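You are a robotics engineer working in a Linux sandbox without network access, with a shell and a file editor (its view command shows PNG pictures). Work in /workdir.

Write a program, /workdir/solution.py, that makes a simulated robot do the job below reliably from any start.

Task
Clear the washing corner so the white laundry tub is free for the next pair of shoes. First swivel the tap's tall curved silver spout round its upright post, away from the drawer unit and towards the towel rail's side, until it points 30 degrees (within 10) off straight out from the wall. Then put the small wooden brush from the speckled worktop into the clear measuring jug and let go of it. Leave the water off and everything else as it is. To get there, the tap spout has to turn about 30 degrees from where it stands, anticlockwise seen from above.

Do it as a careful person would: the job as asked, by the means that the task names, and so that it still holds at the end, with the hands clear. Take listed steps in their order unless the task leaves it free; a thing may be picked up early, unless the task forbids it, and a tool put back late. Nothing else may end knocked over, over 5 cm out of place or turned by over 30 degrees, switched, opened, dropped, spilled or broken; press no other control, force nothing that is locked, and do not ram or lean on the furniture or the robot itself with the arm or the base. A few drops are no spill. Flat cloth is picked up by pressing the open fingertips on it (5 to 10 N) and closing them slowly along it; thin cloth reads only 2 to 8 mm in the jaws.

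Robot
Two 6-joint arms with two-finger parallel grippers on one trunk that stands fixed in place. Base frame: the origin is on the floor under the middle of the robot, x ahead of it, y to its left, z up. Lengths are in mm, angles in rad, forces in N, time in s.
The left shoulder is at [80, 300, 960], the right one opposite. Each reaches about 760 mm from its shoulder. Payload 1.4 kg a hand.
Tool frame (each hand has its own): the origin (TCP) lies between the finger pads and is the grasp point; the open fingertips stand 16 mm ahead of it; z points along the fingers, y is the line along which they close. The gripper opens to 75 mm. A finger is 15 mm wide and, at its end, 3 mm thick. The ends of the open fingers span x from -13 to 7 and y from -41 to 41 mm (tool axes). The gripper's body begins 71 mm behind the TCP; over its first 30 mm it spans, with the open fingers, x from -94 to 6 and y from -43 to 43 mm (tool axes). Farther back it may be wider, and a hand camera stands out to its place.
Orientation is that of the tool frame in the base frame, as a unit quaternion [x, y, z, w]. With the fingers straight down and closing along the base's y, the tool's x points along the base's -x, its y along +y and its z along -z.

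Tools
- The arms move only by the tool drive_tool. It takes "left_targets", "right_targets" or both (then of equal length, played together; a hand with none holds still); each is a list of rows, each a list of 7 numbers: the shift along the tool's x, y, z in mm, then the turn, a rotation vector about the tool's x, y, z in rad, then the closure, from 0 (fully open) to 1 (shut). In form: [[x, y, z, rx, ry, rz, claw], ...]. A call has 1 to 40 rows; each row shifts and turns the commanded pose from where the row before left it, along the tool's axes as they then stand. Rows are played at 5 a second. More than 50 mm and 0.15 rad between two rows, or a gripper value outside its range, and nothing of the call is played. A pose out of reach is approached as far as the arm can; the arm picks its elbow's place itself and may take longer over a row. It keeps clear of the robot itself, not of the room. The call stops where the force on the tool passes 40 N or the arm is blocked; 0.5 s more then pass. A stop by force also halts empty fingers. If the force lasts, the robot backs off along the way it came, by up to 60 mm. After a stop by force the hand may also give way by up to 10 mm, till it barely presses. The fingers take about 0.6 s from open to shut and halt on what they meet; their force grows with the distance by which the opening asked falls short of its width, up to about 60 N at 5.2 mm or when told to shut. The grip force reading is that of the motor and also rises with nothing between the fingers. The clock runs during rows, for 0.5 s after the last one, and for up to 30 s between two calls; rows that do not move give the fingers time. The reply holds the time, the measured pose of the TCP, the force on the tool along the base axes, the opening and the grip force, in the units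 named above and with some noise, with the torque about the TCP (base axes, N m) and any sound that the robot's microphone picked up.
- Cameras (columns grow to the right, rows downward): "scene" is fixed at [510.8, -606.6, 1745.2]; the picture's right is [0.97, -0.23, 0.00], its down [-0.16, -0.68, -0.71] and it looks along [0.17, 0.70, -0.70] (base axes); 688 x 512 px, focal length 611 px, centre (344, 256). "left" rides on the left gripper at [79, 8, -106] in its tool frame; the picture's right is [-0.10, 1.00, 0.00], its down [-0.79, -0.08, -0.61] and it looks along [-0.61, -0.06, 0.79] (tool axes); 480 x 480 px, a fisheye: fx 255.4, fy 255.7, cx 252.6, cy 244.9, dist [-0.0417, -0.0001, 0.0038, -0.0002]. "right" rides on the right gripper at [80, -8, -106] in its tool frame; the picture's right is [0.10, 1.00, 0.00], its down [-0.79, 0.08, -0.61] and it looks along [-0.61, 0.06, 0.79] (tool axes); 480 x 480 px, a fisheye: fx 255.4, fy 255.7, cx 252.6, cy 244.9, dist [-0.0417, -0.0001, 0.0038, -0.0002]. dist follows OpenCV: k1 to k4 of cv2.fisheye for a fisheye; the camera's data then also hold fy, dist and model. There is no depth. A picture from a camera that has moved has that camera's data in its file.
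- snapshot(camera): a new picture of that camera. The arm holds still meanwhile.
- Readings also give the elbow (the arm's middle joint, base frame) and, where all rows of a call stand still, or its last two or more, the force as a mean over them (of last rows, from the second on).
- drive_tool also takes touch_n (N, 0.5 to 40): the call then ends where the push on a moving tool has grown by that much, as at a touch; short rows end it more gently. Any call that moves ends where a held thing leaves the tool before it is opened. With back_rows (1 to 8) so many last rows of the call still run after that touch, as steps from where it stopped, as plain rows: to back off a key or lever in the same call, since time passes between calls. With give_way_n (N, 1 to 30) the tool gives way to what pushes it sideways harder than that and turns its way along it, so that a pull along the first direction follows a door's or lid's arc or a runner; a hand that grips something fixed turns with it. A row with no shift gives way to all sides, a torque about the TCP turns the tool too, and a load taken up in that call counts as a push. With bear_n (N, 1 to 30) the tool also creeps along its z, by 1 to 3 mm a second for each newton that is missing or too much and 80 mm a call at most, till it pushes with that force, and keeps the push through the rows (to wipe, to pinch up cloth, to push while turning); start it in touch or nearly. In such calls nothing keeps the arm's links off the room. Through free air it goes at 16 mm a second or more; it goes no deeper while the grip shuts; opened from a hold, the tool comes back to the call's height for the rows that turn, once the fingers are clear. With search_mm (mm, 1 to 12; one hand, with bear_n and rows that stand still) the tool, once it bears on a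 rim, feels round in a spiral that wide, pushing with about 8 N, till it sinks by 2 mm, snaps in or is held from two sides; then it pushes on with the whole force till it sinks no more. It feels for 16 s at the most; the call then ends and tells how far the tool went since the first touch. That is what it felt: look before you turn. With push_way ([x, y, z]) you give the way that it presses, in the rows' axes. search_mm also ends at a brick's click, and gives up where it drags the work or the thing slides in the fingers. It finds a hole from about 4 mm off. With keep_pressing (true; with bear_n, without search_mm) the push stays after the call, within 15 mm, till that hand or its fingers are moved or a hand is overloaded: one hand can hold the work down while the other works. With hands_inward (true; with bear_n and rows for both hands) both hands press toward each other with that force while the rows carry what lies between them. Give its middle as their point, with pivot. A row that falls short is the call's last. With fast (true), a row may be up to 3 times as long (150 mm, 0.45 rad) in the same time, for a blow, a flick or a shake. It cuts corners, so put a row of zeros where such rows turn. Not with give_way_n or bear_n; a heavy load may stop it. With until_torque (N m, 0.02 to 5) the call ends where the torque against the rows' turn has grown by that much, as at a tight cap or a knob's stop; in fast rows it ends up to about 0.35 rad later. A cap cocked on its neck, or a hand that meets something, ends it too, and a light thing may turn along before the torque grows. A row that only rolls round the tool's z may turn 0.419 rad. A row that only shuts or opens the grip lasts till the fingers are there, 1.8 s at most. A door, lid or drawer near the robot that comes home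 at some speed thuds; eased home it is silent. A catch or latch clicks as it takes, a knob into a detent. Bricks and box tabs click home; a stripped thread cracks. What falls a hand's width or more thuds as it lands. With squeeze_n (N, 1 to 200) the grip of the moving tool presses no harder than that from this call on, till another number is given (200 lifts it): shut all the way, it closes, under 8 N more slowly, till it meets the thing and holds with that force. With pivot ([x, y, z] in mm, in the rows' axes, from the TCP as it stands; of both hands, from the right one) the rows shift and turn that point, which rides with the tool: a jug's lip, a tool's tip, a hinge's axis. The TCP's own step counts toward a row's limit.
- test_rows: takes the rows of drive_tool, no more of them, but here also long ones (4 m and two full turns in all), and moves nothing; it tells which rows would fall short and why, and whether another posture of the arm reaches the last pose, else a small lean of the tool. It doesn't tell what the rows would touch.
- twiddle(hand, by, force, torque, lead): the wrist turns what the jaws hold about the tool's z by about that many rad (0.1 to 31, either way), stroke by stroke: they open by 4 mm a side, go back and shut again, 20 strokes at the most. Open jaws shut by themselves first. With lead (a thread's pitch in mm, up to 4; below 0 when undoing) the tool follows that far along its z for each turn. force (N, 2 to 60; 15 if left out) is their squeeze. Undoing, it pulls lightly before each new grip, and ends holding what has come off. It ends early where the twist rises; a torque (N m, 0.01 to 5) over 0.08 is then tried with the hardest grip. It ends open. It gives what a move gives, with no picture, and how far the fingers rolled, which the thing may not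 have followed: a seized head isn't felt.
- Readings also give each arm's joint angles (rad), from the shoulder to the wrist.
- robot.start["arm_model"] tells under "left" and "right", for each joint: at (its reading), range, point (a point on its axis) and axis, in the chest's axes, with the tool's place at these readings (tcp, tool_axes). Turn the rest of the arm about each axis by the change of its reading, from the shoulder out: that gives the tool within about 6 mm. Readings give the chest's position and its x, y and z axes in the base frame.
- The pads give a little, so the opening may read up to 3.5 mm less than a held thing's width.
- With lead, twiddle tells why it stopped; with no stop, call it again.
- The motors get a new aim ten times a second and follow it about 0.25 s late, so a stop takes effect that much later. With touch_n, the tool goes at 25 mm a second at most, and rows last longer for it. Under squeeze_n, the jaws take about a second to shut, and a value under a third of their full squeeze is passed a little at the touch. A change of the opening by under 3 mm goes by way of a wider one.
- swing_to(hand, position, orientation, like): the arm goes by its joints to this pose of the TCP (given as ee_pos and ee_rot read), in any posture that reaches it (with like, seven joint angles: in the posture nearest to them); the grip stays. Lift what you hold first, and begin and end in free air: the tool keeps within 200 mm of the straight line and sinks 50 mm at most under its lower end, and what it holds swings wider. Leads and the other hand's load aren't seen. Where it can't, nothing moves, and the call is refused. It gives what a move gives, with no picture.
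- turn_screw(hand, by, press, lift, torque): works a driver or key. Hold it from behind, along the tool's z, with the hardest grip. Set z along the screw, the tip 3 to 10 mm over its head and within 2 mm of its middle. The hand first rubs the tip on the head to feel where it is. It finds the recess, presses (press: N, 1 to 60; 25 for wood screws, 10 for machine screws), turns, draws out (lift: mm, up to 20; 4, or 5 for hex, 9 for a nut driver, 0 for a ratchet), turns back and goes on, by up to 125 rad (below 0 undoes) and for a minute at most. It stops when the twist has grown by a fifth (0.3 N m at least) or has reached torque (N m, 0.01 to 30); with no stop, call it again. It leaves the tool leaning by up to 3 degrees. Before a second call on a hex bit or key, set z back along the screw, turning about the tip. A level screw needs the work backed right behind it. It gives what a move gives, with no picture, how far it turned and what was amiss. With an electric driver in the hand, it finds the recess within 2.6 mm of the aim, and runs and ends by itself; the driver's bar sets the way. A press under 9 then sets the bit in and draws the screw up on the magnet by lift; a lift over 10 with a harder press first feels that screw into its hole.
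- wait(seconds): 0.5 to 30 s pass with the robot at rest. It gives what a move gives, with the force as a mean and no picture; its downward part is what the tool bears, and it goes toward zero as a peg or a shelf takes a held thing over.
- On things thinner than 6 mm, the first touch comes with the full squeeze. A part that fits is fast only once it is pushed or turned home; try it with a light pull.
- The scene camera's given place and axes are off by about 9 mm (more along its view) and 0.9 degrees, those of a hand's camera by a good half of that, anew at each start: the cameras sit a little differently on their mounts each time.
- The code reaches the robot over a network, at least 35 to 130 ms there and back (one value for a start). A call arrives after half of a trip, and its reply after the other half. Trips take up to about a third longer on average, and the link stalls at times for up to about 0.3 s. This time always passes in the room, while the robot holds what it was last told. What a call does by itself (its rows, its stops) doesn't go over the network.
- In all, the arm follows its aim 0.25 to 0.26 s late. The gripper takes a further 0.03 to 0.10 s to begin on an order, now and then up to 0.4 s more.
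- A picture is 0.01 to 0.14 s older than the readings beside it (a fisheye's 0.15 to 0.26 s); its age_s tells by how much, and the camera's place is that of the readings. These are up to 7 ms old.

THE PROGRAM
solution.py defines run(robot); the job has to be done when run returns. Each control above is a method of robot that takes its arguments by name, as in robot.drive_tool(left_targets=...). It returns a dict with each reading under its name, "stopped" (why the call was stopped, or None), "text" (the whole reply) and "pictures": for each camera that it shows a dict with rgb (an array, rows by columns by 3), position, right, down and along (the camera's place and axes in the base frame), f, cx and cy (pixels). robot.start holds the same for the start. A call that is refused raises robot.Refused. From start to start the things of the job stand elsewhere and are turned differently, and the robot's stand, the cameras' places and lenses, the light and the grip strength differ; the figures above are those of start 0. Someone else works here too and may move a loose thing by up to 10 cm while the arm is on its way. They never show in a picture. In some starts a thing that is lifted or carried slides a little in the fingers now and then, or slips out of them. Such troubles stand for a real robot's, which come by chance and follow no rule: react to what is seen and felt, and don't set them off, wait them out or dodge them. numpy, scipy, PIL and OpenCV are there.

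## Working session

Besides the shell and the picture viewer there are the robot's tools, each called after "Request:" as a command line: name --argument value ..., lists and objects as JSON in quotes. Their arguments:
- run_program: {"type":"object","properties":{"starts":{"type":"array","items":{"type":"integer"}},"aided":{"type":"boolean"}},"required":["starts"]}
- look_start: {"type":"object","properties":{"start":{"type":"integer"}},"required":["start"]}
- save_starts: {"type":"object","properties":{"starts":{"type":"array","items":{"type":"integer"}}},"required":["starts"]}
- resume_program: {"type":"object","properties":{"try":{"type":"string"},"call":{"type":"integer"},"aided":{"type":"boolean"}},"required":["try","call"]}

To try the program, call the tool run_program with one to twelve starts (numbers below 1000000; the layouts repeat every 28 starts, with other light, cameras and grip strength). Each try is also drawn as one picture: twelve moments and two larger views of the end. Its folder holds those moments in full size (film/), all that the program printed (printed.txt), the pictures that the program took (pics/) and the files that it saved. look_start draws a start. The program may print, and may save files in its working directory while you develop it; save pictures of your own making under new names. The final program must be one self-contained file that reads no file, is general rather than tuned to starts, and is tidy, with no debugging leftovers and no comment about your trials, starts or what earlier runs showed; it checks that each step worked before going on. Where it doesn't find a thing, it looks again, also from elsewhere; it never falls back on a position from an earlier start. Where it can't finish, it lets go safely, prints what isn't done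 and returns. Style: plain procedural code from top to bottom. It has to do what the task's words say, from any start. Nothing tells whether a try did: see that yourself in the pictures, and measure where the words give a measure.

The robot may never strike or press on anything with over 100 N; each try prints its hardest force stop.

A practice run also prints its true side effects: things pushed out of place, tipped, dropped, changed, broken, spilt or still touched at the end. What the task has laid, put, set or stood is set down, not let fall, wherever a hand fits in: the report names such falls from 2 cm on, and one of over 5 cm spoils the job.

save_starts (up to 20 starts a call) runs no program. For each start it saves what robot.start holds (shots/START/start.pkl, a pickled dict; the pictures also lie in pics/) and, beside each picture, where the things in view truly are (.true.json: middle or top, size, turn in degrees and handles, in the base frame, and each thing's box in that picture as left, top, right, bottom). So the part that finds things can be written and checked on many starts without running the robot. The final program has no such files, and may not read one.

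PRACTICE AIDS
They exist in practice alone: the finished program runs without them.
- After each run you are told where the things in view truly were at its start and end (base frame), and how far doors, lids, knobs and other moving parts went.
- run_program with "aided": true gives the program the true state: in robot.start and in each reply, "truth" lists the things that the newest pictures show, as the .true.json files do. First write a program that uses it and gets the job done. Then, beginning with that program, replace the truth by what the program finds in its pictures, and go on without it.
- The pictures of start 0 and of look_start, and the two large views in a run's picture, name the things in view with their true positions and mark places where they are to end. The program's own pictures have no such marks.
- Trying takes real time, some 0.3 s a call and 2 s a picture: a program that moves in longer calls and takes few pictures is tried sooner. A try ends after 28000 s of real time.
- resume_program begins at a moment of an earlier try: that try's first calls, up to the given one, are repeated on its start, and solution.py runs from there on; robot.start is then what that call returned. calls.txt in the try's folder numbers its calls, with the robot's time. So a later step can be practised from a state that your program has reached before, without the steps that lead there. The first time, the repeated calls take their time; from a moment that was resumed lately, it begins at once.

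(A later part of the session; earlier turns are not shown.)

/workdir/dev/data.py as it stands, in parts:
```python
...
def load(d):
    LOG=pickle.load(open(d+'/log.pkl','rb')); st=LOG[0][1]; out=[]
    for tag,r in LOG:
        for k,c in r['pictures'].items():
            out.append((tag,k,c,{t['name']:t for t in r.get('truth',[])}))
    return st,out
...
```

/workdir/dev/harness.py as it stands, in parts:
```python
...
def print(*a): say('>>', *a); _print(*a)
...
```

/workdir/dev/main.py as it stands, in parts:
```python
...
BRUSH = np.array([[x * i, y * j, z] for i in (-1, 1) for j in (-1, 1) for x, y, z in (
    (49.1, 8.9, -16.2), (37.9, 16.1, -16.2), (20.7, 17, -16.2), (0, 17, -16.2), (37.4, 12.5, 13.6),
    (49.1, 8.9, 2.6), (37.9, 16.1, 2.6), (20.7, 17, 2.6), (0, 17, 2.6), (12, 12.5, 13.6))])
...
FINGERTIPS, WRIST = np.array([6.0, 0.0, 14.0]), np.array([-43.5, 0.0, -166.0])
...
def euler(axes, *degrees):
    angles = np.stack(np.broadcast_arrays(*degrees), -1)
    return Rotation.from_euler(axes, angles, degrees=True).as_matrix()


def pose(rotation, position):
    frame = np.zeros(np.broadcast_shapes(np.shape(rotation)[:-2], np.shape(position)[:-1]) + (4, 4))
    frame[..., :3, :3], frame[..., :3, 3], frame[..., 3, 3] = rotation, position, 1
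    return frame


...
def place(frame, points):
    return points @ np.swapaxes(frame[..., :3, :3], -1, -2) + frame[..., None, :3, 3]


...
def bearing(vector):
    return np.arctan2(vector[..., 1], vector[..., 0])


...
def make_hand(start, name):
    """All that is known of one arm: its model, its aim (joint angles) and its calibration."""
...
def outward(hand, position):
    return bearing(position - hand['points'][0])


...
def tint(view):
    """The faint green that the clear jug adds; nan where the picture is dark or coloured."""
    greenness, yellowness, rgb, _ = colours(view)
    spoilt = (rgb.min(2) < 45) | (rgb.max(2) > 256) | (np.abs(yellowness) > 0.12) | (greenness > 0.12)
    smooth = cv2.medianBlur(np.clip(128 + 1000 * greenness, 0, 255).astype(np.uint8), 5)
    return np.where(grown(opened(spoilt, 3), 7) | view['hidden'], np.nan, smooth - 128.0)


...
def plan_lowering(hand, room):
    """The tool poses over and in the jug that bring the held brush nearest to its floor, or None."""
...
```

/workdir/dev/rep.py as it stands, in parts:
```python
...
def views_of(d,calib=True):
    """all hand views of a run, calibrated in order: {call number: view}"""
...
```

```bash
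cd /workdir; sed -n 421,760p dev/main.py
```

```text
# ---------------------------------------------------------------- the spout

def glitter(view):
    """The strong edges, in which chrome is rich and the wall is poor."""
    grey = cv2.GaussianBlur(view['rgb'].astype(np.float32).mean(2), (0, 0), 0.8)
    wall = cv2.medianBlur(grey.astype(np.uint8), 41) + 20.0
    edges = np.hypot(cv2.Sobel(grey, -1, 1, 0), cv2.Sobel(grey, -1, 0, 1)) / 8 / wall
    return np.where(view['hidden'], np.nan, np.clip((edges - 0.008) / 0.03, 0, 1))


def spout_match(view, edges, spouts, gap):
    """How well spouts (rows of the post's x, y, z and the angle) cover the edges."""
    bend, half = np.linspace(0, np.pi, 16), SPOUT_SPAN / 2
    out = np.r_[np.zeros(9), half - half * np.cos(bend), np.full(5, SPOUT_SPAN)]
    up = np.r_[np.linspace(10, SPOUT_BEND, 10)[:-1], SPOUT_BEND + half * np.sin(bend),
               np.linspace(SPOUT_BEND, SPOUT_MOUTH + 3, 6)[1:]]
    line = spouts[:, None, :3] - out[:, None] * level(spouts[:, 3:]) + up[:, None] * UP
    across = np.cross(np.gradient(line, axis=1), line - view['camera'][:3, 3])
    across /= np.linalg.norm(across, axis=2, keepdims=True) + 1e-9
    score = 0
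    for side in (-across, across):
        inside = sample(view, edges, line + side * (SPOUT_TUBE - 0.4 * gap))
        score = score + np.nan_to_num(inside - sample(view, edges, line + side * (SPOUT_TUBE + gap))).mean(1) / 2
    mouth = sample(view, edges, line[:, -1] + 0.4 * gap * UP) - sample(view, edges, line[:, -1] - (gap + 13) * UP)
    return score + 0.05 * np.nan_to_num(mouth)


def find_spout(views, guesses):
    """The spout that matches best, starting from the best of the guesses; None if none does."""
    edges = [glitter(view) for view in views]

    def best(spouts, gap):
        scores = np.mean([spout_match(view, image, spouts, gap) for view, image in zip(views, edges)], 0)
        return spouts[scores.argmax()], scores.max()

    spout, score = best(guesses, 16)
    nearby = combinations(*[steps(2, 1)] * 4) / [1, 1, 1, SPOUT_SPAN]
    for step, gap in ((8, 10), (8, 10), (4, 7), (4, 7), (2, 5), (2, 5), (1, 4)):
        spout, score = best(spout + step * nearby, gap)
    return spout if score > 0.25 else None


def search_spout(robot, hand):
    """Look for the spout ahead of the arm, from two sides and if need be from two more."""
    x, y, z = hand['points'][1]
    guesses = combinations(x + np.arange(700, 1050, 25), y + steps(240, 15), z + steps(60, 30),
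                           np.radians(np.arange(-30, 76, 15)))
    for places in (((520, 120, -15), (520, -150, 15)), ((560, -20, -5), (500, -230, 30))):
        views = look_round(robot, hand, [facing([x + ahead, y + aside, z + 130], heading, 80)
                                         for ahead, aside, heading in places])
        spout = find_spout(views, guesses)
        if spout is not None:
            return spout, views
    return None, []


def push_pose(hand, spout, angle, side):
    """The tool pose whose left (1) or right (-1) finger touches the nozzle at that angle; 0 straddles it.

    Where the arm is too short to bring the pad there, the wrist turns aside and the fingertip does it.
    """
    nozzle = spout[:3] - SPOUT_SPAN * level(angle) + (SPOUT_MOUTH + 34) * UP
    depth, swing = combinations(np.arange(6, 60), [0, 4, 8, 12]).T
    half_chord = np.sqrt(SPOUT_TUBE ** 2 - np.clip(depth - 12, 0, SPOUT_TUBE) ** 2)
    aside = side * (WIDE / 2 - half_chord - 1)
    heading = outward(hand, nozzle) - aside / np.linalg.norm((nozzle - hand['points'][0])[:2])
    targets = (facing(nozzle, np.degrees(heading) - side * swing, 109)
               @ pose(np.eye(3), np.c_[np.full(len(depth), 3), -aside, -depth]))
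    return targets[solve(hand, targets, 0.05)[1].argmax()]


def push_spout(robot, hand, spout, views):
    """Straddle the nozzle and push it round to the goal with one finger."""
    back = pose(np.eye(3), [0, 0, -70])
    glide(robot, hand, leaned_to_reach(hand, push_pose(hand, spout, spout[3], 0) @ back))
    spout = find_spout(views + [look(robot, hand)], spout[None])
    if spout is None:
        return
    target = push_pose(hand, spout, spout[3], 0)
    side = np.sign(SPOUT_GOAL - spout[3])
    if move(robot, hand, target, 8):
        for share in (0, 0.35, 0.7, 0.9, 1, 1):
            target = push_pose(hand, spout, spout[3] + share * (SPOUT_GOAL - spout[3]), side)
            across = level(outward(hand, target[:3, 3]) + np.pi / 2)
            if not move(robot, hand, shifted(target, np.clip(lag(hand) @ across, -20, 20) * across), 6):
                break
        target = tool_poses(hand, hand['aim'])[0] @ pose(np.eye(3), [0, 20 * side, -15])
        move(robot, hand, target, 4)
    move(robot, hand, target @ back)


def swivel_spout(robot, hand):
    """Turn the spout till the pictures show it at the goal. Tells whether they do."""
    for pushes in range(4):
        spout, views = search_spout(robot, hand)
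        if spout is None:
            print('The spout is not to be seen.')
            return False
        miss = abs(np.degrees(spout[3] - SPOUT_GOAL))
        print(f'The spout stands at {np.degrees(spout[3]):.0f} degrees.')
        if miss < 7.5 or pushes == 3:
            return miss < 9
        push_spout(robot, hand, spout, views)


# ---------------------------------------------------------------- finding the jug

def jug_radius(height):
    return JUG_FOOT + (JUG_RIM - JUG_FOOT) * np.clip(height / JUG_HEIGHT, 0, 1)


def tint(view):
    """The faint green that the clear jug adds; nan where the picture is dark or coloured."""
    greenness, yellowness, rgb, _ = colours(view)
    spoilt = (rgb.min(2) < 45) | (rgb.max(2) > 256) | (np.abs(yellowness) > 0.12) | (greenness > 0.12)
    smooth = cv2.medianBlur(np.clip(128 + 1000 * greenness, 0, 255).astype(np.uint8), 5)
    return np.where(grown(opened(spoilt, 3), 7) | view['hidden'], np.nan, smooth - 128.0)


def jug_match(view, feet, gaps):
    """How much greener the picture is just inside the outlines of jugs on these feet than outside."""
    if 'tint' not in view:
        view['tint'] = tint(view)
    way = view['camera'][:3, 3] - feet
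    seen_radius = JUG_FOOT + (JUG_RIM - JUG_FOOT) * way[:, 2:] / JUG_HEIGHT
    side = np.arccos(np.clip(seen_radius / np.hypot(way[:, :1], way[:, 1:2]), 0, 1))
    share, one = np.linspace(0.05, 0.95, 12), np.ones(12)
    ways = level(bearing(way)[:, None] + np.concatenate(
        [side * one, -side * one, side * (2 * share - 1), side + 2 * (np.pi - side) * share], 1))
    heights = JUG_HEIGHT * np.r_[share, share, 0 * one, one][:, None]
    outline = feet[:, None] + jug_radius(heights) * ways + heights * UP
    out = ways + 0.7 * np.r_[0 * one, 0 * one, -one, one][:, None] * UP
    rises = [sample(view, view['tint'], outline - gap * out) - sample(view, view['tint'], outline + gap * out)
             for gap in gaps]
    return np.nan_to_num(np.clip(rises, -25, 25)).mean((0, 2))


def find_jug(views, near, reach):
    """The middle of the jug's foot, within reach of a place on the worktop, and how clearly it shows."""
    foot = near
    for half, step, rise, gaps in ((reach, 8, 0, (6, 12)), (12, 3, 6, (3, 5, 8)), (3, 1, 2, (2, 3, 4, 6))):
        feet = foot + combinations(steps(half, step), steps(half, step), steps(rise, step))
        scores = np.mean([jug_match(view, feet, gaps) for view in views], 0)
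        scores -= 0.015 * (feet[:, 2] - near[2]) ** 2
        foot = feet[scores.argmax()]
    return foot, scores.max()


def find_handle(views, foot):
    """The angle at which the jug's handle stands out: where an upright green ridge shows."""
    angles = np.radians(np.arange(0, 360, 4))
    bars = foot + (HANDLE_OUT - 7) * level(angles)[:, None] + np.linspace(40, 120, 9)[:, None] * UP
    votes = 0
    for view in views:
        aside = 16 * level(bearing(bars - view['camera'][:3, 3]) + np.pi / 2)
        middle, one, other = (sample(view, view['tint'], bars + by) for by in (0, aside, -aside))
        votes = votes + np.nan_to_num(np.clip(middle - np.maximum(one, other), -20, 20)).mean(1)
    return angles[votes.argmax()]


def watch_jug(robot, hand, room):
    """Bring the free hand's camera round to the jug's side and keep a picture of how the jug stands."""
    foot = room['jug']
    position = np.array([min(foot[0], 640), room['side'] - 200, foot[2] + 260])
    room['watched'] = look_round(robot, hand, [facing(position, np.degrees(bearing(foot - position)), 45)])[0]


def jug_moved(robot, hand, room):
    """Tells whether a broad part of the jug's place looks different now. Each alarm makes it less touchy."""
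    views = room['watched'], look(robot, hand)
    locate_view(hand, views[0])
    across = level(bearing(room['jug'] - views[0]['camera'][:3, 3]) + np.pi / 2)
    screen = room['jug'] + steps(70, 2)[:, None, None] * across + np.arange(-40, 150, 2)[:, None] * UP
    before, now = (sample(view, tint(view), screen) for view in views)
    if (opened(now > before + 10, 5) | opened(now < before - 10, 5)).mean() < room['alarm']:
        return False
    print('The jug may have been moved.')
    room['alarm'] *= 1.5
    return True


# ---------------------------------------------------------------- finding the brush

def brush_patch(view):
    """The biggest warm-coloured patch of the picture, which also shows through the jug, or None."""
    greenness, yellowness, rgb, _ = colours(view)
    warmth = cv2.blur(np.where(rgb.min(2) > 12, yellowness - greenness, 0), (5, 5))
    warm = opened((warmth > 0.13) & (rgb.max(2) > 45), 5)
    count, labels = cv2.connectedComponents(warm.astype(np.uint8))
    weights = np.bincount(labels[warm], warmth[warm] - 0.1, count)
    return labels == weights.argmax() if weights.max() > 20 else None


def brush_outline(view):
    """Points on the part of the brush's outline that nothing hides, or None."""
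    patch = brush_patch(view)
    if patch is None:
        return None
    greenness, yellowness, rgb, plain = colours(view)
    yellow = rgb[..., :2].mean(2)
    excess = yellow - np.median((yellow / rgb[..., 2])[plain]) * rgb[..., 2]
    brown = (yellowness > 0.21) & (greenness < 0.05) & (excess > 0.025 * np.median(rgb[plain]))
    brown = opened(~opened(~brown, 3), 3)
    if (brown & patch).sum() < 100:
        return None
    _, labels = cv2.connectedComponents(brown.astype(np.uint8))
    pixels = np.argwhere(labels == np.bincount(labels[brown & patch]).argmax())[:, ::-1]
    rim = cv2.polylines(np.zeros(brown.shape, np.uint8), [cv2.convexHull(pixels.astype(np.int32))], True, 1)
    outline = np.argwhere((rim > 0) & ~view['hidden'])[:, ::-1]
    return outline[::len(outline) // 120 * 2 + 1] if len(outline) > 30 else None


def outline_miss(view, outline, brush):
    """How far each point of the outline lies outside the picture of a brush in that pose (pixels)."""
    corners = project(view, place(brush, BRUSH))
    corners = corners[cv2.convexHull(corners.astype(np.float32), returnPoints=False)[:, 0]]
    edges = np.roll(corners, -1, 0) - corners
    normals = edges[:, ::-1] * [1, -1] / np.linalg.norm(edges, axis=1)[:, None]
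    return (outline @ normals.T - (corners * normals).sum(1)).max(1) + 0.5


def fit_brush(sights, guess, axes, spread):
    """The brush's pose that fits the (view, outline) pairs best, and what misfit is left.

    It may shift and turn from the guess along and about the axes by about spread (mm, degrees).
    """
    def changed(change):
        change = change * spread
        rotation = turn(axes @ np.radians(change[3:]))
        return pose(rotation @ guess[:3, :3], guess[:3, 3] + axes @ change[:3])

    def misses(change):
        return np.concatenate([outline_miss(view, outline, changed(change)) for view, outline in sights]
                              + [2 * change])

    fit = least_squares(misses, np.zeros(6), loss='soft_l1', max_nfev=40)
    return changed(fit.x), fit.cost / len(fit.fun)


def find_lying_brush(views, top, doubt):
    """The pose of the brush on a worktop of about that height, whichever side is up, or None."""
    sights = [(view, outline) for view, outline in zip(views, map(brush_outline, views)) if outline is not None]
    if not sights:
        return None
    view, outline = max(sights, key=lambda sight: len(sight[1]))
    ways = rays(view, outline)
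    flat = view['camera'][:3, 3] + ways * (top + 16 - view['camera'][2, 3]) / ways[:, 2:]
    yaw = np.degrees(bearing(np.linalg.svd(flat - flat.mean(0))[2][0]))
    fits = [fit_brush(sights, pose(euler('ZX', yaw, roll), flat.mean(0)), np.eye(3), [40, 40, doubt, 1, 1, 40])
            for roll in (0, 90, 180, 270)]
    return fits[np.argmin([misfit for _, misfit in fits] * np.array([0.7, 1, 1, 1]))][0]


def confirm_brush(view, brush):
    """The lying brush's pose refined from close by, or None if it no longer lies there."""
    outline = brush_outline(view)
    if outline is not None:
        latest, misfit = fit_brush([(view, outline)], brush, np.eye(3), [8, 8, 3, 1, 1, 5])
        if misfit < 1.5 and np.abs(place(latest, BRUSH) - place(brush, BRUSH)).max() < 12:
            return latest
    print('The brush has been moved.')
    return None


def brush_middle(views):
    """Where the lines of sight to the brush meet, or None if fewer than two views show it."""
    planes, eyes = [], []
    for view, patch in zip(views, map(brush_patch, views)):
        if patch is not None:
            way = rays(view, np.array(cv2.minAreaRect(np.argwhere(patch)[:, ::-1].astype(np.int32))[0]))
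            weight = 0.05 if (patch & view['hidden']).any() else 1
            planes.append(weight * (np.eye(3) - np.outer(way, way)))
            eyes.append(planes[-1] @ view['camera'][:3, 3])
    return np.linalg.solve(sum(planes), sum(eyes)) if len(eyes) > 1 else None


def check_grip(hand, view):
    """Tells whether the brush is still in the jaws. If it has slid, measures anew how it sits (tool frame)."""
    outline = brush_outline(view)
    if not 20 < opening(hand) < 42 or outline is None:
        print('The brush is not in the jaws.')
        hand['grip'] = None
        return False
    brush = view['tool'] @ hand['grip']
    if np.percentile(np.abs(outline_miss(view, outline, brush)), 90) > 4.5:
        brush = fit_brush([(view, outline)], brush, view['tool'][:3, :3], [12, 1.5, 6, 3, 8, 3])[0]
        hand['grip'] = np.linalg.inv(view['tool']) @ brush
    return True


# ---------------------------------------------------------------- the worktop

def map_worktop(front_view, side_view, room):
    """Note the worktop's front and side edges, from its speckle, and the dark things that stand on it."""
    xs, ys = np.arange(400, 900, 2), np.arange(-200, 560, 2)
    cells = combinations(xs, ys, [room['top']]).reshape(len(xs), len(ys), 3)

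    def from_above(view):
        shade = np.nan_to_num(sample(view, np.log(view['rgb'].mean(2) + 10), cells)).astype(np.float32)
        shade = cv2.GaussianBlur(shade, (0, 0), 0.8)
        return shade, np.log(np.abs(cv2.Sobel(shade, -1, 1, 1)) + 0.003)

    def steepest_rise(profile):
        return 12 + np.convolve(profile, np.r_[np.ones(12), -np.ones(12)], 'valid').argmax()

    shade, speckle = from_above(front_view)
    middle = np.abs(ys - front_view['tool'][1, 3]) < 100
    front = steepest_rise(np.median(speckle[:80, middle], 1))
    side = steepest_rise(np.median(from_above(side_view)[1][front + 15:front + 90, ys < room['jug'][1] + 30], 0))
    dark = cv2.medianBlur(shade, 5) < np.median(shade[front:front + 100, middle]) - 0.65
    patch = brush_patch(front_view)
    ignored = front_view['hidden'] | (patch is not None and grown(patch, 15))
    dark &= sample(front_view, ignored.astype(float), cells) == 0
    dark[:front + 10] = dark[:, :side + 15] = False
    room.update({'front': xs[front] + 12, 'side': ys[side] + 5, 'corner': np.array([xs[0], ys[0]]),
                 'free': 2 * distance_transform_edt(~opened(dark, 4))})


def clearance(room, points, hollow=False):
    """How far the nearest of the points stays from the jug and the other things on the worktop."""
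    x, y, z = np.moveaxis((points - room['jug']) @ turn(room['handle'] * UP), -1, 0)
    beyond = np.hypot(x, y) - jug_radius(z)
    wall = np.hypot(beyond if hollow else np.maximum(beyond, 0), np.maximum(z - JUG_HEIGHT, 0))
    handle = np.max([x - HANDLE_OUT, JUG_RIM - x, np.abs(y) - 12, z - HANDLE_TOP], 0)
    cells = np.clip((points[..., :2] - room['corner']) / 2, 0, np.array(room['free'].shape) - 1).astype(int)
    others = np.maximum(room['free'][cells[..., 0], cells[..., 1]], z - 250)
    return np.min([wall, handle, others], 0).min(-1)


def survey(robot, hand, room):
    """Look over the worktop and note where the jug stands. Gives the brush's middle and the views."""
    x, y, z = hand['points'][1]
    for places in (((380, -100, -15), (400, -260, 0), (390, 40, -30)),
                   ((360, -40, -10), (450, -200, -10), (330, -160, 10))):
        views = look_round(robot, hand, [facing([x + ahead, y + aside, z + 160], heading, 30)
                                         for ahead, aside, heading in places])
        middle = brush_middle(views)
        if middle is None:
            continue
```

```bash
cd /workdir; sed -n 761,1040p dev/main.py; cat dev/harness.py; cat dev/build.sh dev/brief.py
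```

```text
        top = room['top']
        if top is None:
            brush = find_lying_brush(views, middle[2] - 16, 20)
            if brush is None:
                continue
            top = footing(brush)[2]
        foot, score = find_jug(views, np.array([x + 600, y - 130, top]), 250)
        if score > 5 and all(find_jug([view], foot, 0)[1] > 0.5 * score for view in views):
            room.update({'top': (top + foot[2]) / 2, 'jug': foot, 'handle': find_handle(views, foot)})
            map_worktop(views[0], views[1], room)
            return middle, views
    return None, []


def travel(robot, hand, room, angles):
    """Go to these joint angles, just high and wide enough to keep the hand and the brush off everything."""
    holding = hand['grip'] is not None
    points = hand_points(opening(hand))
    if holding:
        points = np.concatenate([points, place(hand['grip'], BRUSH)])
    ends = tool_poses(hand, [hand['aim'], angles])
    options = []
    for rise, slant in combinations(np.arange(0, 250, 25), [0, 0.25]):
        lifts = ends[:, 2, 3].max() + rise - ends[:, 2, 3]
        raised = shifted(ends, lifts[:, None] * (UP + slant * level(bearing(ends[:, :3, 3] - room['jug']))))
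        stops = [leaned_to_reach(hand, target) if lift > 1 else stop
                 for target, lift, stop in zip(raised, lifts, (hand['aim'], angles))]
        stops = [hand['aim'], *stops, angles]
        swept = hand_at(hand, np.array([hand['aim'], *joint_path(hand, stops, 10)]), points)
        gaps = np.minimum(clearance(room, swept), swept[..., 2].min(1) - room['top'] + 8)
        options.append((gaps.min() - rise / 100, stops))
        if gaps.min() > min(22, gaps[0] - 2, gaps[-1] - 2):
            break
    stops = max(options, key=lambda option: option[0])[1]
    return drive(robot, hand, joint_path(hand, stops, 20 if holding else 28))


# ---------------------------------------------------------------- moving the brush

def pinch_turn(yaw, roll, pitch):
    """The tool's turn for a brush that lies along yaw; pitch points the fingers that way (degrees)."""
    return euler('ZXY', yaw, roll, -pitch) @ np.diag([1, -1, -1])


def pinches(ends, alongs, pitches, rolls):
    """Tool poses that pinch a brush lying at the origin along x, and how awkward each of them is."""
    end, along, pitch, roll = combinations(ends, alongs, pitches, rolls).T
    rotation = pinch_turn(end, roll, pitch)
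    frames = pose(rotation, along[:, None] * level(np.radians(end)) - rotation @ FINGERTIPS)
    lowest = place(frames, hand_points(PICK_OPENING))[..., 2].min(1)
    frames = shifted(frames, -lowest[:, None] * UP)
    upper_tip = place(frames, FINGERTIPS + [[0, -17, 0], [0, 17, 0]])[..., 2].max(1)
    return frames, np.abs(roll) + 3 * np.maximum(upper_tip - 10, 0), along, pitch


def end_pinches(pitches, rolls):
    """Pinches near one end, which let the brush hang upright when the hand leans over the jug."""
    frames, cost, _, pitch = pinches([0, 180], [-22], pitches, rolls)
    return frames, cost + 0.7 * np.abs(pitch - 22)


def pinch_costs(hand, room, targets, cost):
    """The costs raised where the hand comes near anything or the arm stretches, and endless out of reach."""
    angles, reached = solve(hand, targets)
    reached &= solve(hand, shifted(targets, 20 * UP), 0.04)[1]
    gap = np.concatenate([clearance(room, hand_at(hand, batch, hand_points(PICK_OPENING)))
                          for batch in np.array_split(angles, len(angles) // 300 + 1)])
    cost = cost + 2 * np.maximum(20 - gap, 0) + 10 * np.maximum(5 - gap, 0) + 25 * np.maximum(0.75 - angles[:, 2], 0)
    return np.where(reached, cost, np.inf)


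def footing(brush):
    """The point of the worktop under the lying brush's middle."""
    return np.r_[brush[:2, 3], place(brush, BRUSH)[:, 2].min()]


def followed(target, brush, latest):
    """The tool pose moved along with the lying brush, from one pose of it to its latest."""
    twist = (bearing(latest[:3, 0]) - bearing(brush[:3, 0]) + np.pi / 2) % np.pi - np.pi / 2
    return pose(turn(twist * UP), footing(latest)) @ shifted(target, -footing(brush))


def plan_pinch(hand, room, brush, patience):
    """The best pinch of the lying brush and whether it is one by the end, or (None, False)."""
    ground = pose(turn(bearing(brush[:3, 0]) * UP), footing(brush))
    frames, cost = end_pinches(np.arange(-10, 31, 4), steps(24, 4))
    cost = pinch_costs(hand, room, ground @ frames, cost)
    if cost.min() < patience:
        return ground @ frames[cost.argmin()], True
    frames, cost, along, pitch = pinches([0, 180], [-22, -5, 10, 24], np.arange(-50, 31, 4), steps(35, 5))
    cost = pinch_costs(hand, room, ground @ frames, cost + 0.3 * np.abs(along - 5) + 0.2 * np.abs(pitch))
    return (ground @ frames[cost.argmin()] if cost.min() < 150 else None), False


def pick_up(robot, hand, watcher, room, brush, patience):
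    """Take the brush, checking from close by where it lies. Tells whether it is held well, near its end."""
    set_opening(robot, hand, PICK_OPENING)
    for _ in range(3):
        planned, by_end = plan_pinch(hand, room, brush, patience)
        if planned is None or not travel(robot, hand, room, leaned_to_reach(hand, shifted(planned, 55 * UP))):
            return False
        latest = find_lying_brush([look(robot, hand)], room['top'], 5)
        if latest is None or jug_moved(robot, watcher, room):
            return False
        target, brush = followed(planned, brush, latest), latest
        if np.abs((target - planned) * [70, 70, 70, 1]).max() < 14:
            break
    else:
        return False
    if not approach(robot, hand, [shifted(target, 22 * UP)]):
        return False
    latest = confirm_brush(look(robot, hand), brush)
    if latest is None:
        return False
    target = followed(target, brush, latest)
    approach(robot, hand, [shifted(target, 8 * UP), target, target])
    set_opening(robot, hand, 0)
    grip = np.linalg.inv(tool_pose(hand)) @ latest
    hand['grip'] = shifted(grip, [0, -grip[1, 3], 0])
    move(robot, hand, shifted(tool_pose(hand), 30 * UP))
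    if not check_grip(hand, look(robot, hand)):
        return False
    return by_end and abs((hand['grip'][:3, 3] - FINGERTIPS) @ hand['grip'][:3, 0]) < 31


def plan_set_down(hand, room):
    """The tool pose that lays the held brush on a free spot where its end is easy to take, or None."""
    grip, here = hand['grip'], tool_pose(hand)[:3, 3]
    spots = combinations(room['front'] + np.arange(40, 120, 12), room['side'] + np.arange(50, 400, 25),
                         [room['top']], [-120, -105, -90, -75, -60])
    spots[:, 3] += np.degrees(outward(hand, spots[:, :3]))
    grounds = pose(turn(np.radians(spots[:, 3:]) * UP), spots[:, :3])
    corners = place(grounds, BRUSH + 17 * UP)
    inside = np.minimum(corners[..., 0] - room['front'], corners[..., 1] - room['side']).min(1)
    free = (inside > 18) & (clearance(room, corners) > 25)
    if not free.any():
        return None
    grounds = grounds[free]
    cost = 0.03 * np.linalg.norm(spots[free, :3] - here, axis=1) + 0.4 * np.maximum(40 - inside[free], 0)

    frames, awkward = end_pinches([12, 22], steps(16, 8))
    retakes = pinch_costs(hand, room, (grounds[:, None] @ frames).reshape(-1, 4, 4), np.tile(awkward, len(grounds)))
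    cost += np.minimum(retakes.reshape(len(grounds), -1).min(1), 100)

    along = grip[:3, 0] * np.sign(grip[0, 0])
    end, roll = combinations([0, 180], steps(16, 8)).T
    rotation = pinch_turn(end, roll, np.degrees(np.arctan2(along[2], along[0])))
    frames = pose(rotation, -rotation @ grip[:3, 3])
    lowest = place(frames, np.concatenate([place(grip, BRUSH), hand_points(PICK_OPENING)]))[..., 2].min(1)
    targets = (grounds[:, None] @ shifted(frames, (2 - lowest[:, None]) * UP)).reshape(-1, 4, 4)
    cost = pinch_costs(hand, room, targets, (cost[:, None] + 0.6 * np.abs(roll)).ravel())
    return targets[cost.argmin()] if np.isfinite(cost.min()) else None


def set_down(robot, hand, room, fallback):
    """Lay the held brush on the worktop: on a handier spot, else with the fallback pose."""
    target = plan_set_down(hand, room)
    if target is None:
        target = fallback
    for _ in range(2):
        if (travel(robot, hand, room, solve(hand, shifted(target, 20 * UP), PLAY_MARGIN)[0][0])
                or opening(hand) < 20):
            break
    if opening(hand) > 20:
        approach(robot, hand, [shifted(target, 8 * UP), target, target])
    set_opening(robot, hand, PICK_OPENING)


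def plan_lowering(hand, room):
    """The tool poses over and in the jug that bring the held brush nearest to its floor, or None."""
    foot, brush, fingers = room['jug'], place(hand['grip'], BRUSH), hand_points(RELEASE_OPENING)
    middle = hand['grip'][:3, 3]
    best, plan = 0, None
    for swing in steps(30, 15):
        heading = outward(hand, foot) + np.radians(swing)
        above = facing(foot, np.degrees(heading), np.arange(40, 111, 2))
        above = shifted(above, -above[:, :3, :3] @ middle)
        above = shifted(above, (foot[2] + JUG_HEIGHT + 22 - place(above, brush)[..., 2].min(1))[:, None] * UP)
        upright = np.abs((above @ hand['grip'])[:, 2, 0]) * solve(hand, above)[1]
        if upright.max() < 0.7:
            continue
        above = above[upright.argmax()]
        lean, past, height = combinations(np.arange(40, 109, 4), np.arange(-48, 43, 6),
                                          JUG_HEIGHT + np.arange(-50, 31, 4)).T
        inside = facing(foot + past[:, None] * level(heading) + height[:, None] * UP, np.degrees(heading), lean)
        spare = np.full(len(inside), 12.0)
        for share in np.linspace(1, 0.1, 10):
            frames = between(above, inside, share)
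            spare = np.min([spare, clearance(room, place(frames, brush), True) - 9,
                            2 * (clearance(room, place(frames, fingers), True) - 5)], 0)
            inside, spare = inside[spare > 0], spare[spare > 0]
        if not len(inside):
            continue
        fall = place(inside, brush)[..., 2].min(1) - foot[2]
        merit = (100 - fall + 1.5 * spare - 0.15 * abs(swing)) * (fall > 12) * solve(hand, inside)[1]
        if merit.max() > best:
            best, plan = merit.max(), (above, inside[merit.argmax()])
    return plan


def lower_into_jug(robot, hand, watcher, room):
    """Carry the brush over the jug, lower it in and let go. It stays in the jaws if that cannot be done."""
    for _ in range(5):
        foot = np.r_[room['jug'][:2], room['top']]
        heading = outward(hand, foot)
        short = np.clip(foot[0] - room['front'] - 70, 30, 130)
        lookout = facing(foot - short * level(heading) + (JUG_HEIGHT + 115) * UP, np.degrees(heading), 36)
        travel(robot, hand, room, leaned_to_reach(hand, lookout))
        room['watched'], view = look(robot, watcher), look(robot, hand)
        seen, score = find_jug([view], foot, 130)
        if not check_grip(hand, view) or score < 4:
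            return
        room['jug'] = seen
        if np.linalg.norm(seen - foot) > 25:
            room['handle'] = find_handle([view], seen)
            watch_jug(robot, watcher, room)
            continue
        grip, plan = hand['grip'], plan_lowering(hand, room)
        if plan is None:
            return
        above, inside = plan
        arrived = travel(robot, hand, room, solve(hand, above)[0][0])
        if not check_grip(hand, look(robot, hand)):
            return
        if not arrived or hand['grip'] is not grip or jug_moved(robot, watcher, room):
            continue
        if approach(robot, hand, [between(above, inside, share) for share in (0.1, 0.5, 0.85, 1)]):
            set_opening(robot, hand, RELEASE_OPENING)
            robot.wait(seconds=1)
        move(robot, hand, above, 15)
        if hand['grip'] is None:
            return


def put_brush_in_jug(robot, hand, watcher):
    """Work at it till the pictures show the brush in the jug. Tells whether they do."""
    room = {'top': None, 'alarm': 0.08}
    for attempt in range(9):
        middle, views = survey(robot, hand, room)
        if middle is None:
            print('The brush and the jug are not both to be seen.')
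            return False
        if np.linalg.norm((middle - room['jug'])[:2]) < JUG_FOOT:
            return middle[2] < room['jug'][2] + JUG_HEIGHT
        if attempt == 8 or middle[2] < room['top'] - 60:
            return False
        watch_jug(robot, watcher, room)
        brush = find_lying_brush(views, room['top'], 5)
        by_end = brush is not None and pick_up(robot, hand, watcher, room, brush, 28 + 8 * attempt)
        taken_at = shifted(tool_pose(hand), -22 * UP)
        if by_end:
            lower_into_jug(robot, hand, watcher, room)
        if hand['grip'] is not None:
            set_down(robot, hand, room, taken_at)
        if hand['claw'] == 1:
            set_opening(robot, hand, PICK_OPENING)
        here = tool_pose(hand)
        travel(robot, hand, room, leaned_to_reach(hand, shifted(here, (room['top'] + 240 - here[2, 3]) * UP)))


def run(robot):
    left, right = make_hand(robot.start, 'left'), make_hand(robot.start, 'right')
    parked = {}
    for hand in (right, left):
        parked[hand['name']] = leaned_to_reach(hand, shifted(tool_pose(hand), 150 * UP))
        glide(robot, hand, parked[hand['name']])
        calibrate_camera(robot, hand)
    if not swivel_spout(robot, right):
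        print('Not done: the spout is not at its goal, and the brush is not in the jug.')
    elif not put_brush_in_jug(robot, left, right):
        print('Not done: the brush is not in the jug.')
    else:
        print('Done: the spout is turned and the brush is in the jug.')
    for hand in (right, left):
        glide(robot, hand, parked[hand['name']])


# ======== dev harness
import pickle, traceback, time, sys
np.set_printoptions(precision=1, suppress=True, linewidth=200)
LOG = []; OUT = []; TRUTH = {}
def say(*a): OUT.append(' '.join(str(x) for x in a))
def _axis(t):
    a = np.radians(t['yaw']); return np.r_[np.array(t['centre'][:2]) - 14.4 * np.array([np.cos(a), np.sin(a)]), t['foot_top_z'][0]]
class _Robot:
    def __init__(s, r): s.r = r; s.start = r.start; s.Refused = r.Refused; LOG.append(('start', {}, r.start)); s.note(r.start)
    def note(s, out):
        for t in out.get('truth', []) or []:
            o = TRUTH.get(t['name']); TRUTH[t['name']] = t
            key = lambda t: (t.get('centre'), t.get('yaw'), t.get('tilt'), t.get('now'))
            if o is None and t['name'] in ('suede brush', 'measuring jug') or o is not None and key(o) != key(t): say('      TRUTH', t['name'], *key(t))
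    def __getattr__(s, n):
        def f(**k):
            out = getattr(s.r, n)(**k); LOG.append((n, k, out))
            if n == 'drive_tool':
                h = 'left' if 'left_targets' in k else 'right'
                say('   #%d' % (len(LOG) - 1), out['time_s'], h[0], len(k[h + '_targets']), np.round(out[h + '_ee_pos']), 'F', np.round(out[h + '_wrist_force']), 'o', out[h + '_opening'], out['stopped'] or '', *[(x, out[x]) for x in out if 'sound' in x or 'heard' in x or 'out of reach' in x])
            else: say('   #%d' % (len(LOG) - 1), n, k)
            s.note(out); return out
        return f
def _wrap(name, show):
    fn = globals()[name]
    def g(*a, **k):
        t0 = time.process_time(); r = fn(*a, **k)
        try: say(name, '%.1fs' % (time.process_time() - t0), show(r, *a))
        except Exception as e: say(name, 'show failed', repr(e))
        return r
    globals()[name] = g
def _T(n): return TRUTH.get(n)
def _fmt(*a): return ' '.join(str(x) for x in a)
def _spout(r, *a):
    t = _T('tap spout')
    return None if r is None else _fmt(r * [1, 1, 1, 57.3], 'err', t and (r - np.r_[t['pivot'], np.radians(t['now'])]) * [1, 1, 1, 57.3])
def _brush(r, *a):
    t = _T('suede brush')
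    if r is None: return None
    y = np.degrees(bearing(r[:3, 0]))
    return _fmt(r[:3, 3], '%.0f' % y, 'up %.1f' % r[2, 2], 'err', t and (r[:3, 3] - t['centre'], round((y - t['yaw'] + 90) % 180 - 90, 1)))
def _jug(r, views, near, reach):
    t = _T('measuring jug'); return _fmt(len(views), reach, r[0], '%.1f' % r[1], 'err', t and r[0] - _axis(t))
def _tool(f): return _fmt(f[:3, 3], 'z', np.round(f[:3, 2] * 100), 'x', np.round(f[:3, 0] * 100))
def _grip(r, hand, view):
    g = hand['grip']; t = _T('suede brush')
    if g is None: return r
    a = g[:3, 0] * np.sign(g[0, 0])
    return _fmt(g[:3, 3], 't %.0f' % np.degrees(np.arctan2(a[2], a[0])), 'world err', t and (view['tool'] @ g)[:3, 3] - t['centre'], 'offs', np.degrees(hand['offsets']))
_wrap('confirm_brush', _brush); _wrap('find_spout', _spout); _wrap('find_lying_brush', _brush); _wrap('find_jug', _jug); _wrap('check_grip', _grip)
_wrap('jug_moved', lambda r, *a: r)
_wrap('mount_shift', lambda r, *a: r); _wrap('brush_middle', lambda r, *a: r)
_wrap('find_handle', lambda r, *a: _fmt('%.0f' % np.degrees(r), _T('measuring jug') and _T('measuring jug')['yaw'] % 360))
_wrap('map_worktop', lambda r, v, w, room: _fmt(room['front'], room['side'], '%.1f' % room['top']))
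_wrap('plan_pinch', lambda r, *a: _fmt(r[0] is not None and _tool(r[0]), r[1]))
_wrap('plan_set_down', lambda r, *a: r is not None and _tool(r))
_wrap('plan_lowering', lambda r, hand, room: r is not None and _fmt(_tool(r[1]), 'from', r[0][2, 3].round(), 'fall', (place(r[1] @ hand['grip'], BRUSH)[:, 2].min() - room['jug'][2] - 4).round()))
_print = print
def print(*a): say('>>', *a); _print(*a)
_run = run
def run(robot):
    try: _run(_Robot(robot))
    except Exception: say(traceback.format_exc()); _print(traceback.format_exc()[-900:])
    pickle.dump(LOG, open('log.pkl', 'wb')); open('out.txt', 'w').write('\n'.join(OUT) + '\n')
cd /workdir; cat dev/main.py dev/harness.py > solution.py
import sys,re,glob
for d in sys.argv[1:]:
    print('=====',d)
    for l in open(d+'/out.txt'):
        l=l.rstrip().replace('np.float64','').replace('array','')
        if re.match(r'\s+#',l) and not re.search(r' o [\d.]+ \S',l): continue
        if re.match(r'find_jug \S+ 1 0 ',l) or 'TRUTH suede' in l or 'TRUTH tap' in l or l.startswith('brush_middle'): continue
        print(re.sub(r' +',' ',l)[:170])
```

```bash
cd /workdir/dev; cat t55.py; cat t54.py; cat rep.py; cat show.py; cat ed.py
```

```text
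from rep import *
D=pickle.load(open('/tmp/hd.pkl','rb')); A=np.arange(0,360,4)
def votes(view,foot):
    bars = foot + (HANDLE_OUT - 7) * level(np.radians(A))[:, None] + np.linspace(40, 120, 9)[:, None] * UP
    aside = 16 * level(bearing(bars - view['camera'][:3, 3]) + np.pi / 2)
    middle, one, other = (sample(view, view['tint'], bars + by) for by in (0, aside, -aside))
    return np.nan_to_num(np.clip(middle - np.maximum(one, other), -20, 20)).mean(1)
for k,(out,f,yaw) in D.items():
    vs=[votes(v,f) for v,_ in out]; r=[]
    for s in (sum(vs[:3]),sum(vs),sum(vs[:3])+votes(*out[3])):
        e=(A-yaw+180)%360-180; r.append('%4d %5.1f %5.1f'%(e[s.argmax()],s[abs(e)<12].max(),s[abs(e)>20].max()))
    print(k,'%4d'%yaw,' | '.join(r))
from rep import *
import glob
D={}
for d in sorted(glob.glob('/workdir/runs/01[239]*')):
    try: V,H,L=views_of(d)
    except FileNotFoundError: continue
    cs=[c for c in V if V[c]['hand']=='left'][1:]
    if len(cs)<4: continue
    w=[c for c in V if V[c]['hand']=='right' and c>cs[2]][0]
    vs=[V[c] for c in cs[:3]+[w]]; t=vs[0]['truth']['measuring jug']; a=np.radians(t['yaw'])
    foot=np.r_[np.array(t['centre'][:2])-14.4*np.array([np.cos(a),np.sin(a)]),870]
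    out=[]
    for v in vs:
        f,s=find_jug([v],foot,8); out.append(({k:v[k] for k in ('camera','f','fy','cx','cy','dist','tint')},f))
    f,s=find_jug(vs[:3],foot,8)
    D[d[-11:]]=(out,f,t['yaw'])
pickle.dump(D,open('/tmp/hd.pkl','wb'))
import sys,pickle,time; sys.path.insert(0,'/workdir/dev')
import numpy as np, cv2
from manh import sheet
import main as M
from main import *
np.set_printoptions(precision=1,suppress=True,linewidth=200)
def views_of(d,calib=True):
    """all hand views of a run, calibrated in order: {call number: view}"""
    L=pickle.load(open(d+'/log.pkl','rb')); st=L[0][2]; H={n:make_hand(st,n) for n in('left','right')}; V={}; T={}; first={'left':[],'right':[]}
    for i,(n,k,r) in enumerate(L):
        for t in r.get('truth',[]) or []: T[t['name']]=t
        if n=='drive_tool':
            for nm,h in H.items():
                h['reply']=r; h['aim']=np.array(r[nm+'_joint angles'])[[0,1,3,4,5,6]]
        if n=='snapshot':
            h=H[k['camera']]; v=V[i]=note_picture(h,r['pictures'][k['camera']]); v['truth']=dict(T); v['hand']=k['camera']
            if h['mount shift'] is None: h['mount shift']=mount_shift(v); locate_view(h,v)
    return V,H,L
def dots(im,v,P,col=(255,0,0),r=1):
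    for u in project(v,np.asarray(P,float).reshape(-1,3)): cv2.circle(im,(int(round(u[0])),int(round(u[1]))),r,col,-1)
def spout_pts(s):
    bend=np.linspace(0,np.pi,16); out=np.r_[np.zeros(9),95-95*np.cos(bend),np.full(5,190)]
    up=np.r_[np.linspace(10,SPOUT_BEND,10)[:-1],SPOUT_BEND+95*np.sin(bend),np.linspace(SPOUT_BEND,SPOUT_MOUTH,6)[1:]]
    return s[:3]-out[:,None]*level(s[3])+up[:,None]*UP
from rep import *
import sys
ims=[]
for a in sys.argv[1:]:
    d,ks=a.split(':'); V,H,L=views_of('/workdir/runs/'+d)
    if not ks: print(d,[(i,V[i]['hand'][0]) for i in V]); continue
    for i in ks.split(','):
        v=V[int(i)]; im=v['rgb'].copy(); p=brush_patch(v); o=brush_outline(v)
        if p is not None:
            cs,_=cv2.findContours(p.astype(np.uint8),cv2.RETR_EXTERNAL,cv2.CHAIN_APPROX_NONE); cv2.drawContours(im,cs,-1,(255,0,0),1)
        if o is not None:
            for u in o: cv2.circle(im,tuple(int(x) for x in u),1,(0,255,0),-1)
        cv2.putText(im,f'{d} #{i}',(4,14),0,0.45,(255,255,0),1); ims.append(im)
import os
if os.path.exists('/workdir/pics/sheet.png'): os.remove('/workdir/pics/sheet.png')
if ims: sheet(ims)
def rep(a,b,f='/workdir/dev/main.py',n=1):
    s=open(f).read(); assert s.count(a)==n,(s.count(a),a); open(f,'w').write(s.replace(a,b))
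def func(name,new,f='/workdir/dev/main.py'):
    import re
    s=open(f).read(); i=s.index('\ndef '+name+'(')+1; m=re.search(r'\n\n\n(def |# ---)',s[i:]); j=i+m.start() if m else len(s)-1
    open(f,'w').write(s[:i]+new.strip('\n')+s[j:])
```

```bash
cd /workdir/dev; python t55.py; cat > t56.py <<'E'
from rep import *
V,H,L=views_of('/workdir/runs/012_start57')
cs=[c for c in V if V[c]['hand']=='left'][1:]
w=[c for c in V if V[c]['hand']=='right' and c>cs[2]][0]
ims=[]
for c in cs[:3]+[w]:
    v=V[c]; ims.append(v['rgb'])
for c in cs[:3]+[w]:
    t=tint(V[c]); ims.append(cv2.cvtColor(np.clip(np.nan_to_num(t,nan=-30)*3+90,0,255).astype(np.uint8),cv2.COLOR_GRAY2RGB))
cv2.imwrite('/workdir/pics/h57.png',np.vstack([np.hstack(ims[:4]),np.hstack(ims[4:])])[...,::-1])
E
python t56.py
```

```text
012_start57 -132 -104   6.7  10.6 | -104   6.9  13.9 | -148   1.7   9.8
012_start65  -87   -5  22.2   3.1 |   -1  27.4   6.9 |   -1  28.2   6.1
012_start67   99    5  22.4   2.7 |    5  24.1   1.5 |    5  23.5   0.4
012_start68  135    1  27.4   3.7 |    5  20.8  15.7 |    1  33.0  13.9
012_start69   92    4  14.1   0.4 |    0  18.4  -0.0 |    0  19.6  -0.5
012_start70  -27   -1   9.1  -1.4 |   -1  19.6   3.4 |   -1  20.1   4.6
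013_start71  -12    0  12.4   5.1 |    0  17.6   4.1 |    0  17.7   7.5
013_start72  107   -7  32.7   5.9 |    1  32.2   6.5 |    1  32.8   8.1
013_start73   29   -1  34.7   1.1 |   -1  34.5   6.0 |   -1  36.2   5.9
013_start75   -7    3   4.6  -1.5 |    3  18.6   8.3 |    3  18.8   8.1
013_start76   85    3  39.8   1.2 |    3  58.9   0.4 |   -1  47.7   2.1
013_start79   72    4  24.3   8.0 |    8  25.9   7.7 |    8  21.1   7.0
013_start80   22    2  18.4   2.0 |    2  20.3  15.1 |    2  20.2  15.0
013_start81   92   -4  21.8   0.4 |   -4  31.9  -0.0 |   -4  31.7  -1.2
013_start82  -16    8   0.9  -0.0 |    4  15.5   1.4 |    4  12.2  -4.2
013_start83   -4    0  18.1   2.2 |    0  22.4   5.1 |    0  21.7   4.4
19_start105 -178  174  -4.0   0.6 |    2   3.8   1.7 |  -98   0.5   2.5
019_start77 -178    2   2.4   1.4 |    2   5.0   1.2 |    2   9.3   2.2
019_start78 -123   -1  24.5   2.3 |    3  30.1  12.6 |   -1  34.6  12.9
019_start91   54  -10   8.9   6.2 |    2  19.3   5.9 |   -2  18.7   5.9
```

View /workdir/pics/h57.png

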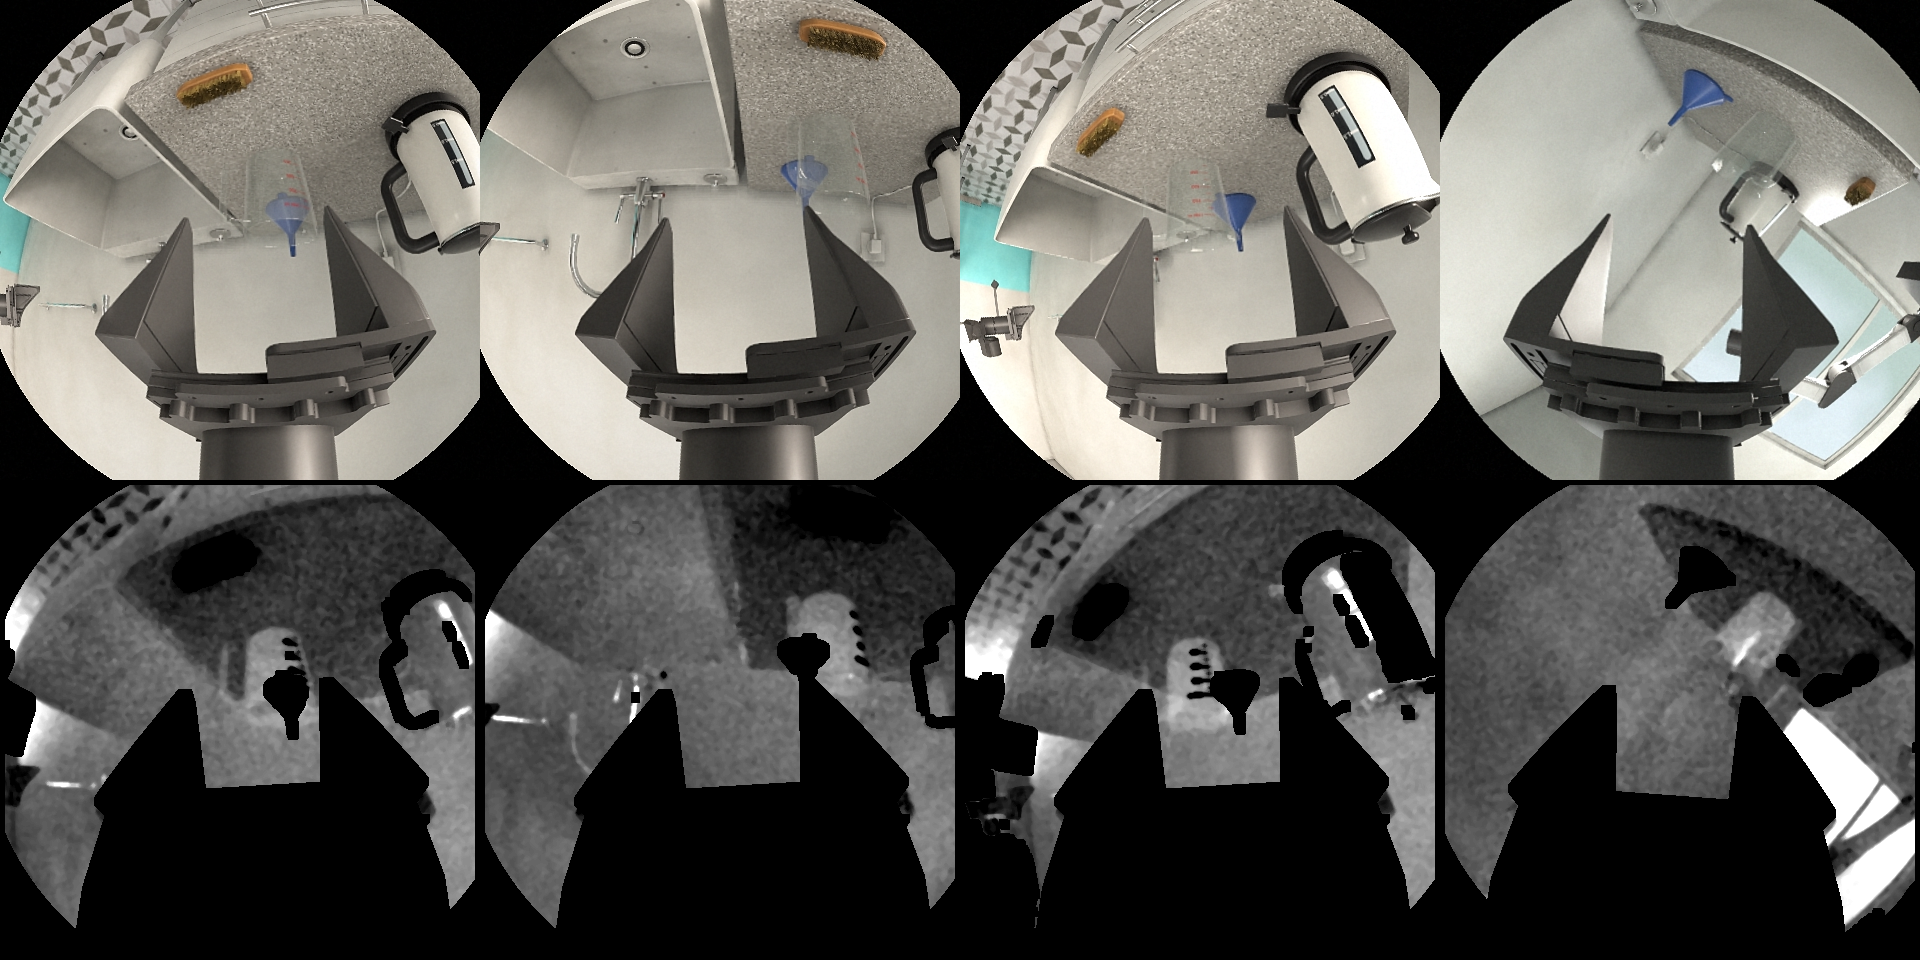

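```bash
cd /workdir/dev; grep -h "check_grip" ../runs/019_start78/out.txt ../runs/013_start7[12]/out.txt | cut -c1-120; cat > t57.py <<'E'
from rep import *
L=pickle.load(open('/workdir/runs/019_start78/log.pkl','rb')); h=make_hand(L[0][2],'left')
for t in (8,22):
  for jug in ([560,150,870],[640,200,870],[720,120,870]):
    R=euler('Y',-t)@np.diag([1,-1,-1]); g=pose(R,FINGERTIPS+22*R[:,0]+8*R[:,2]); h['grip']=g
    out=[]
    for hd in (0,1):
        room={'jug':np.array(jug,float),'top':870,'corner':np.array([400,-200]),'free':np.full((250,380),500.)}
        room['handle']=outward(h,room['jug'])+np.pi*hd
        p=plan_lowering(h,room)
        out.append(None if p is None else (round(place(p[1]@g,BRUSH)[:,2].min()-874), round(np.degrees(np.arccos(-p[1][2,2]))), round(np.degrees(bearing(p[1][:3,2])-outward(h,room['jug'])))))
    print(t,jug,out)
E
python t57.py
```

```text
check_grip 0.1s [-7.4  0.   4.4] t -19 world err [-1.   0.8  4.2] offs [-0.4 -0.1 -0.1 -0.8 -0.4  0.4]
check_grip 0.1s [29.1  0.  12.5] t 23 world err [ 0.6 -0.2  2.1] offs [-0.7 -0.1 -0.1 -0.8 -0.7  0.1]
check_grip 0.1s [29.1  0.  12.5] t 23 world err [1.6 2.7 1. ] offs [-0.8 -0.1 -0.1 -0.8 -0.7  0.1]
check_grip 0.1s [29.1  0.  12.5] t 23 world err [2.  3.5 0.8] offs [-0.8 -0.1 -0.1 -0.8 -0.7  0.1]
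check_grip 0.1s [ 20.6   0.  -10.2] t -22 world err [ 2.3 -0.6  5.3] offs [ 0.1  0.2  0.2  2.  -0.  -1.6]
check_grip 0.1s [-5.2  0.   1.1] t -2 world err [ 1.8 -2.9  2.6] offs [ 0.3  0.2  0.2  2.   0.2 -1.5]
check_grip 0.1s [24.7  0.  -3.1] t -9 world err [ 0.8 -2.   3. ] offs [ 0.7  0.2  0.2  2.1  0.4 -1.2]
check_grip 0.1s [24.7  0.  -3.1] t -9 world err [-0.  -2.   3.7] offs [ 0.7  0.2  0.2  2.   0.4 -1.1]
check_grip 0.1s [24.7  0.  -3.1] t -9 world err [-4.7 -1.7  0.1] offs [ 0.4  0.2  0.2  2.1  0.2 -1.3]
check_grip 0.1s [-6.   0.  16.1] t -51 world err [1.9 0.3 3. ] offs [-0.4  0.2  0.2  2.2 -0.5 -2.9]
check_grip 0.1s [29.3  0.  12.5] t 22 world err [4.2 1.  3.4] offs [-0.4  0.2  0.2  2.4 -0.5 -3. ]
check_grip 0.1s [29.3  0.  12.5] t 22 world err [ 2.1  3.1 -0.2] offs [-0.5  0.2  0.2  2.3 -0.4 -3.1]
check_grip 0.1s [29.3  0.  12.5] t 22 world err [ 2.3  3.3 -0.3] offs [-0.3  0.2  0.2  2.4 -0.4 -2.9]Traceback (most recent call last):
  File "/workdir/dev/t57.py", line 10, in <module>
    p=plan_lowering(h,room)
  File "/workdir/dev/main.py", line 937, in plan_lowering
    above = shifted(above, -above[:, :3, :3] @ middle)
                           ~~~~~~~~~~~~~~~~~~^~~~~~~~
ValueError: matmul: Input operand 1 has a mismatch in its core dimension 0, with gufunc signature (n?,k),(k,m?)->(n?,m?) (size 1 is different from 3)
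```

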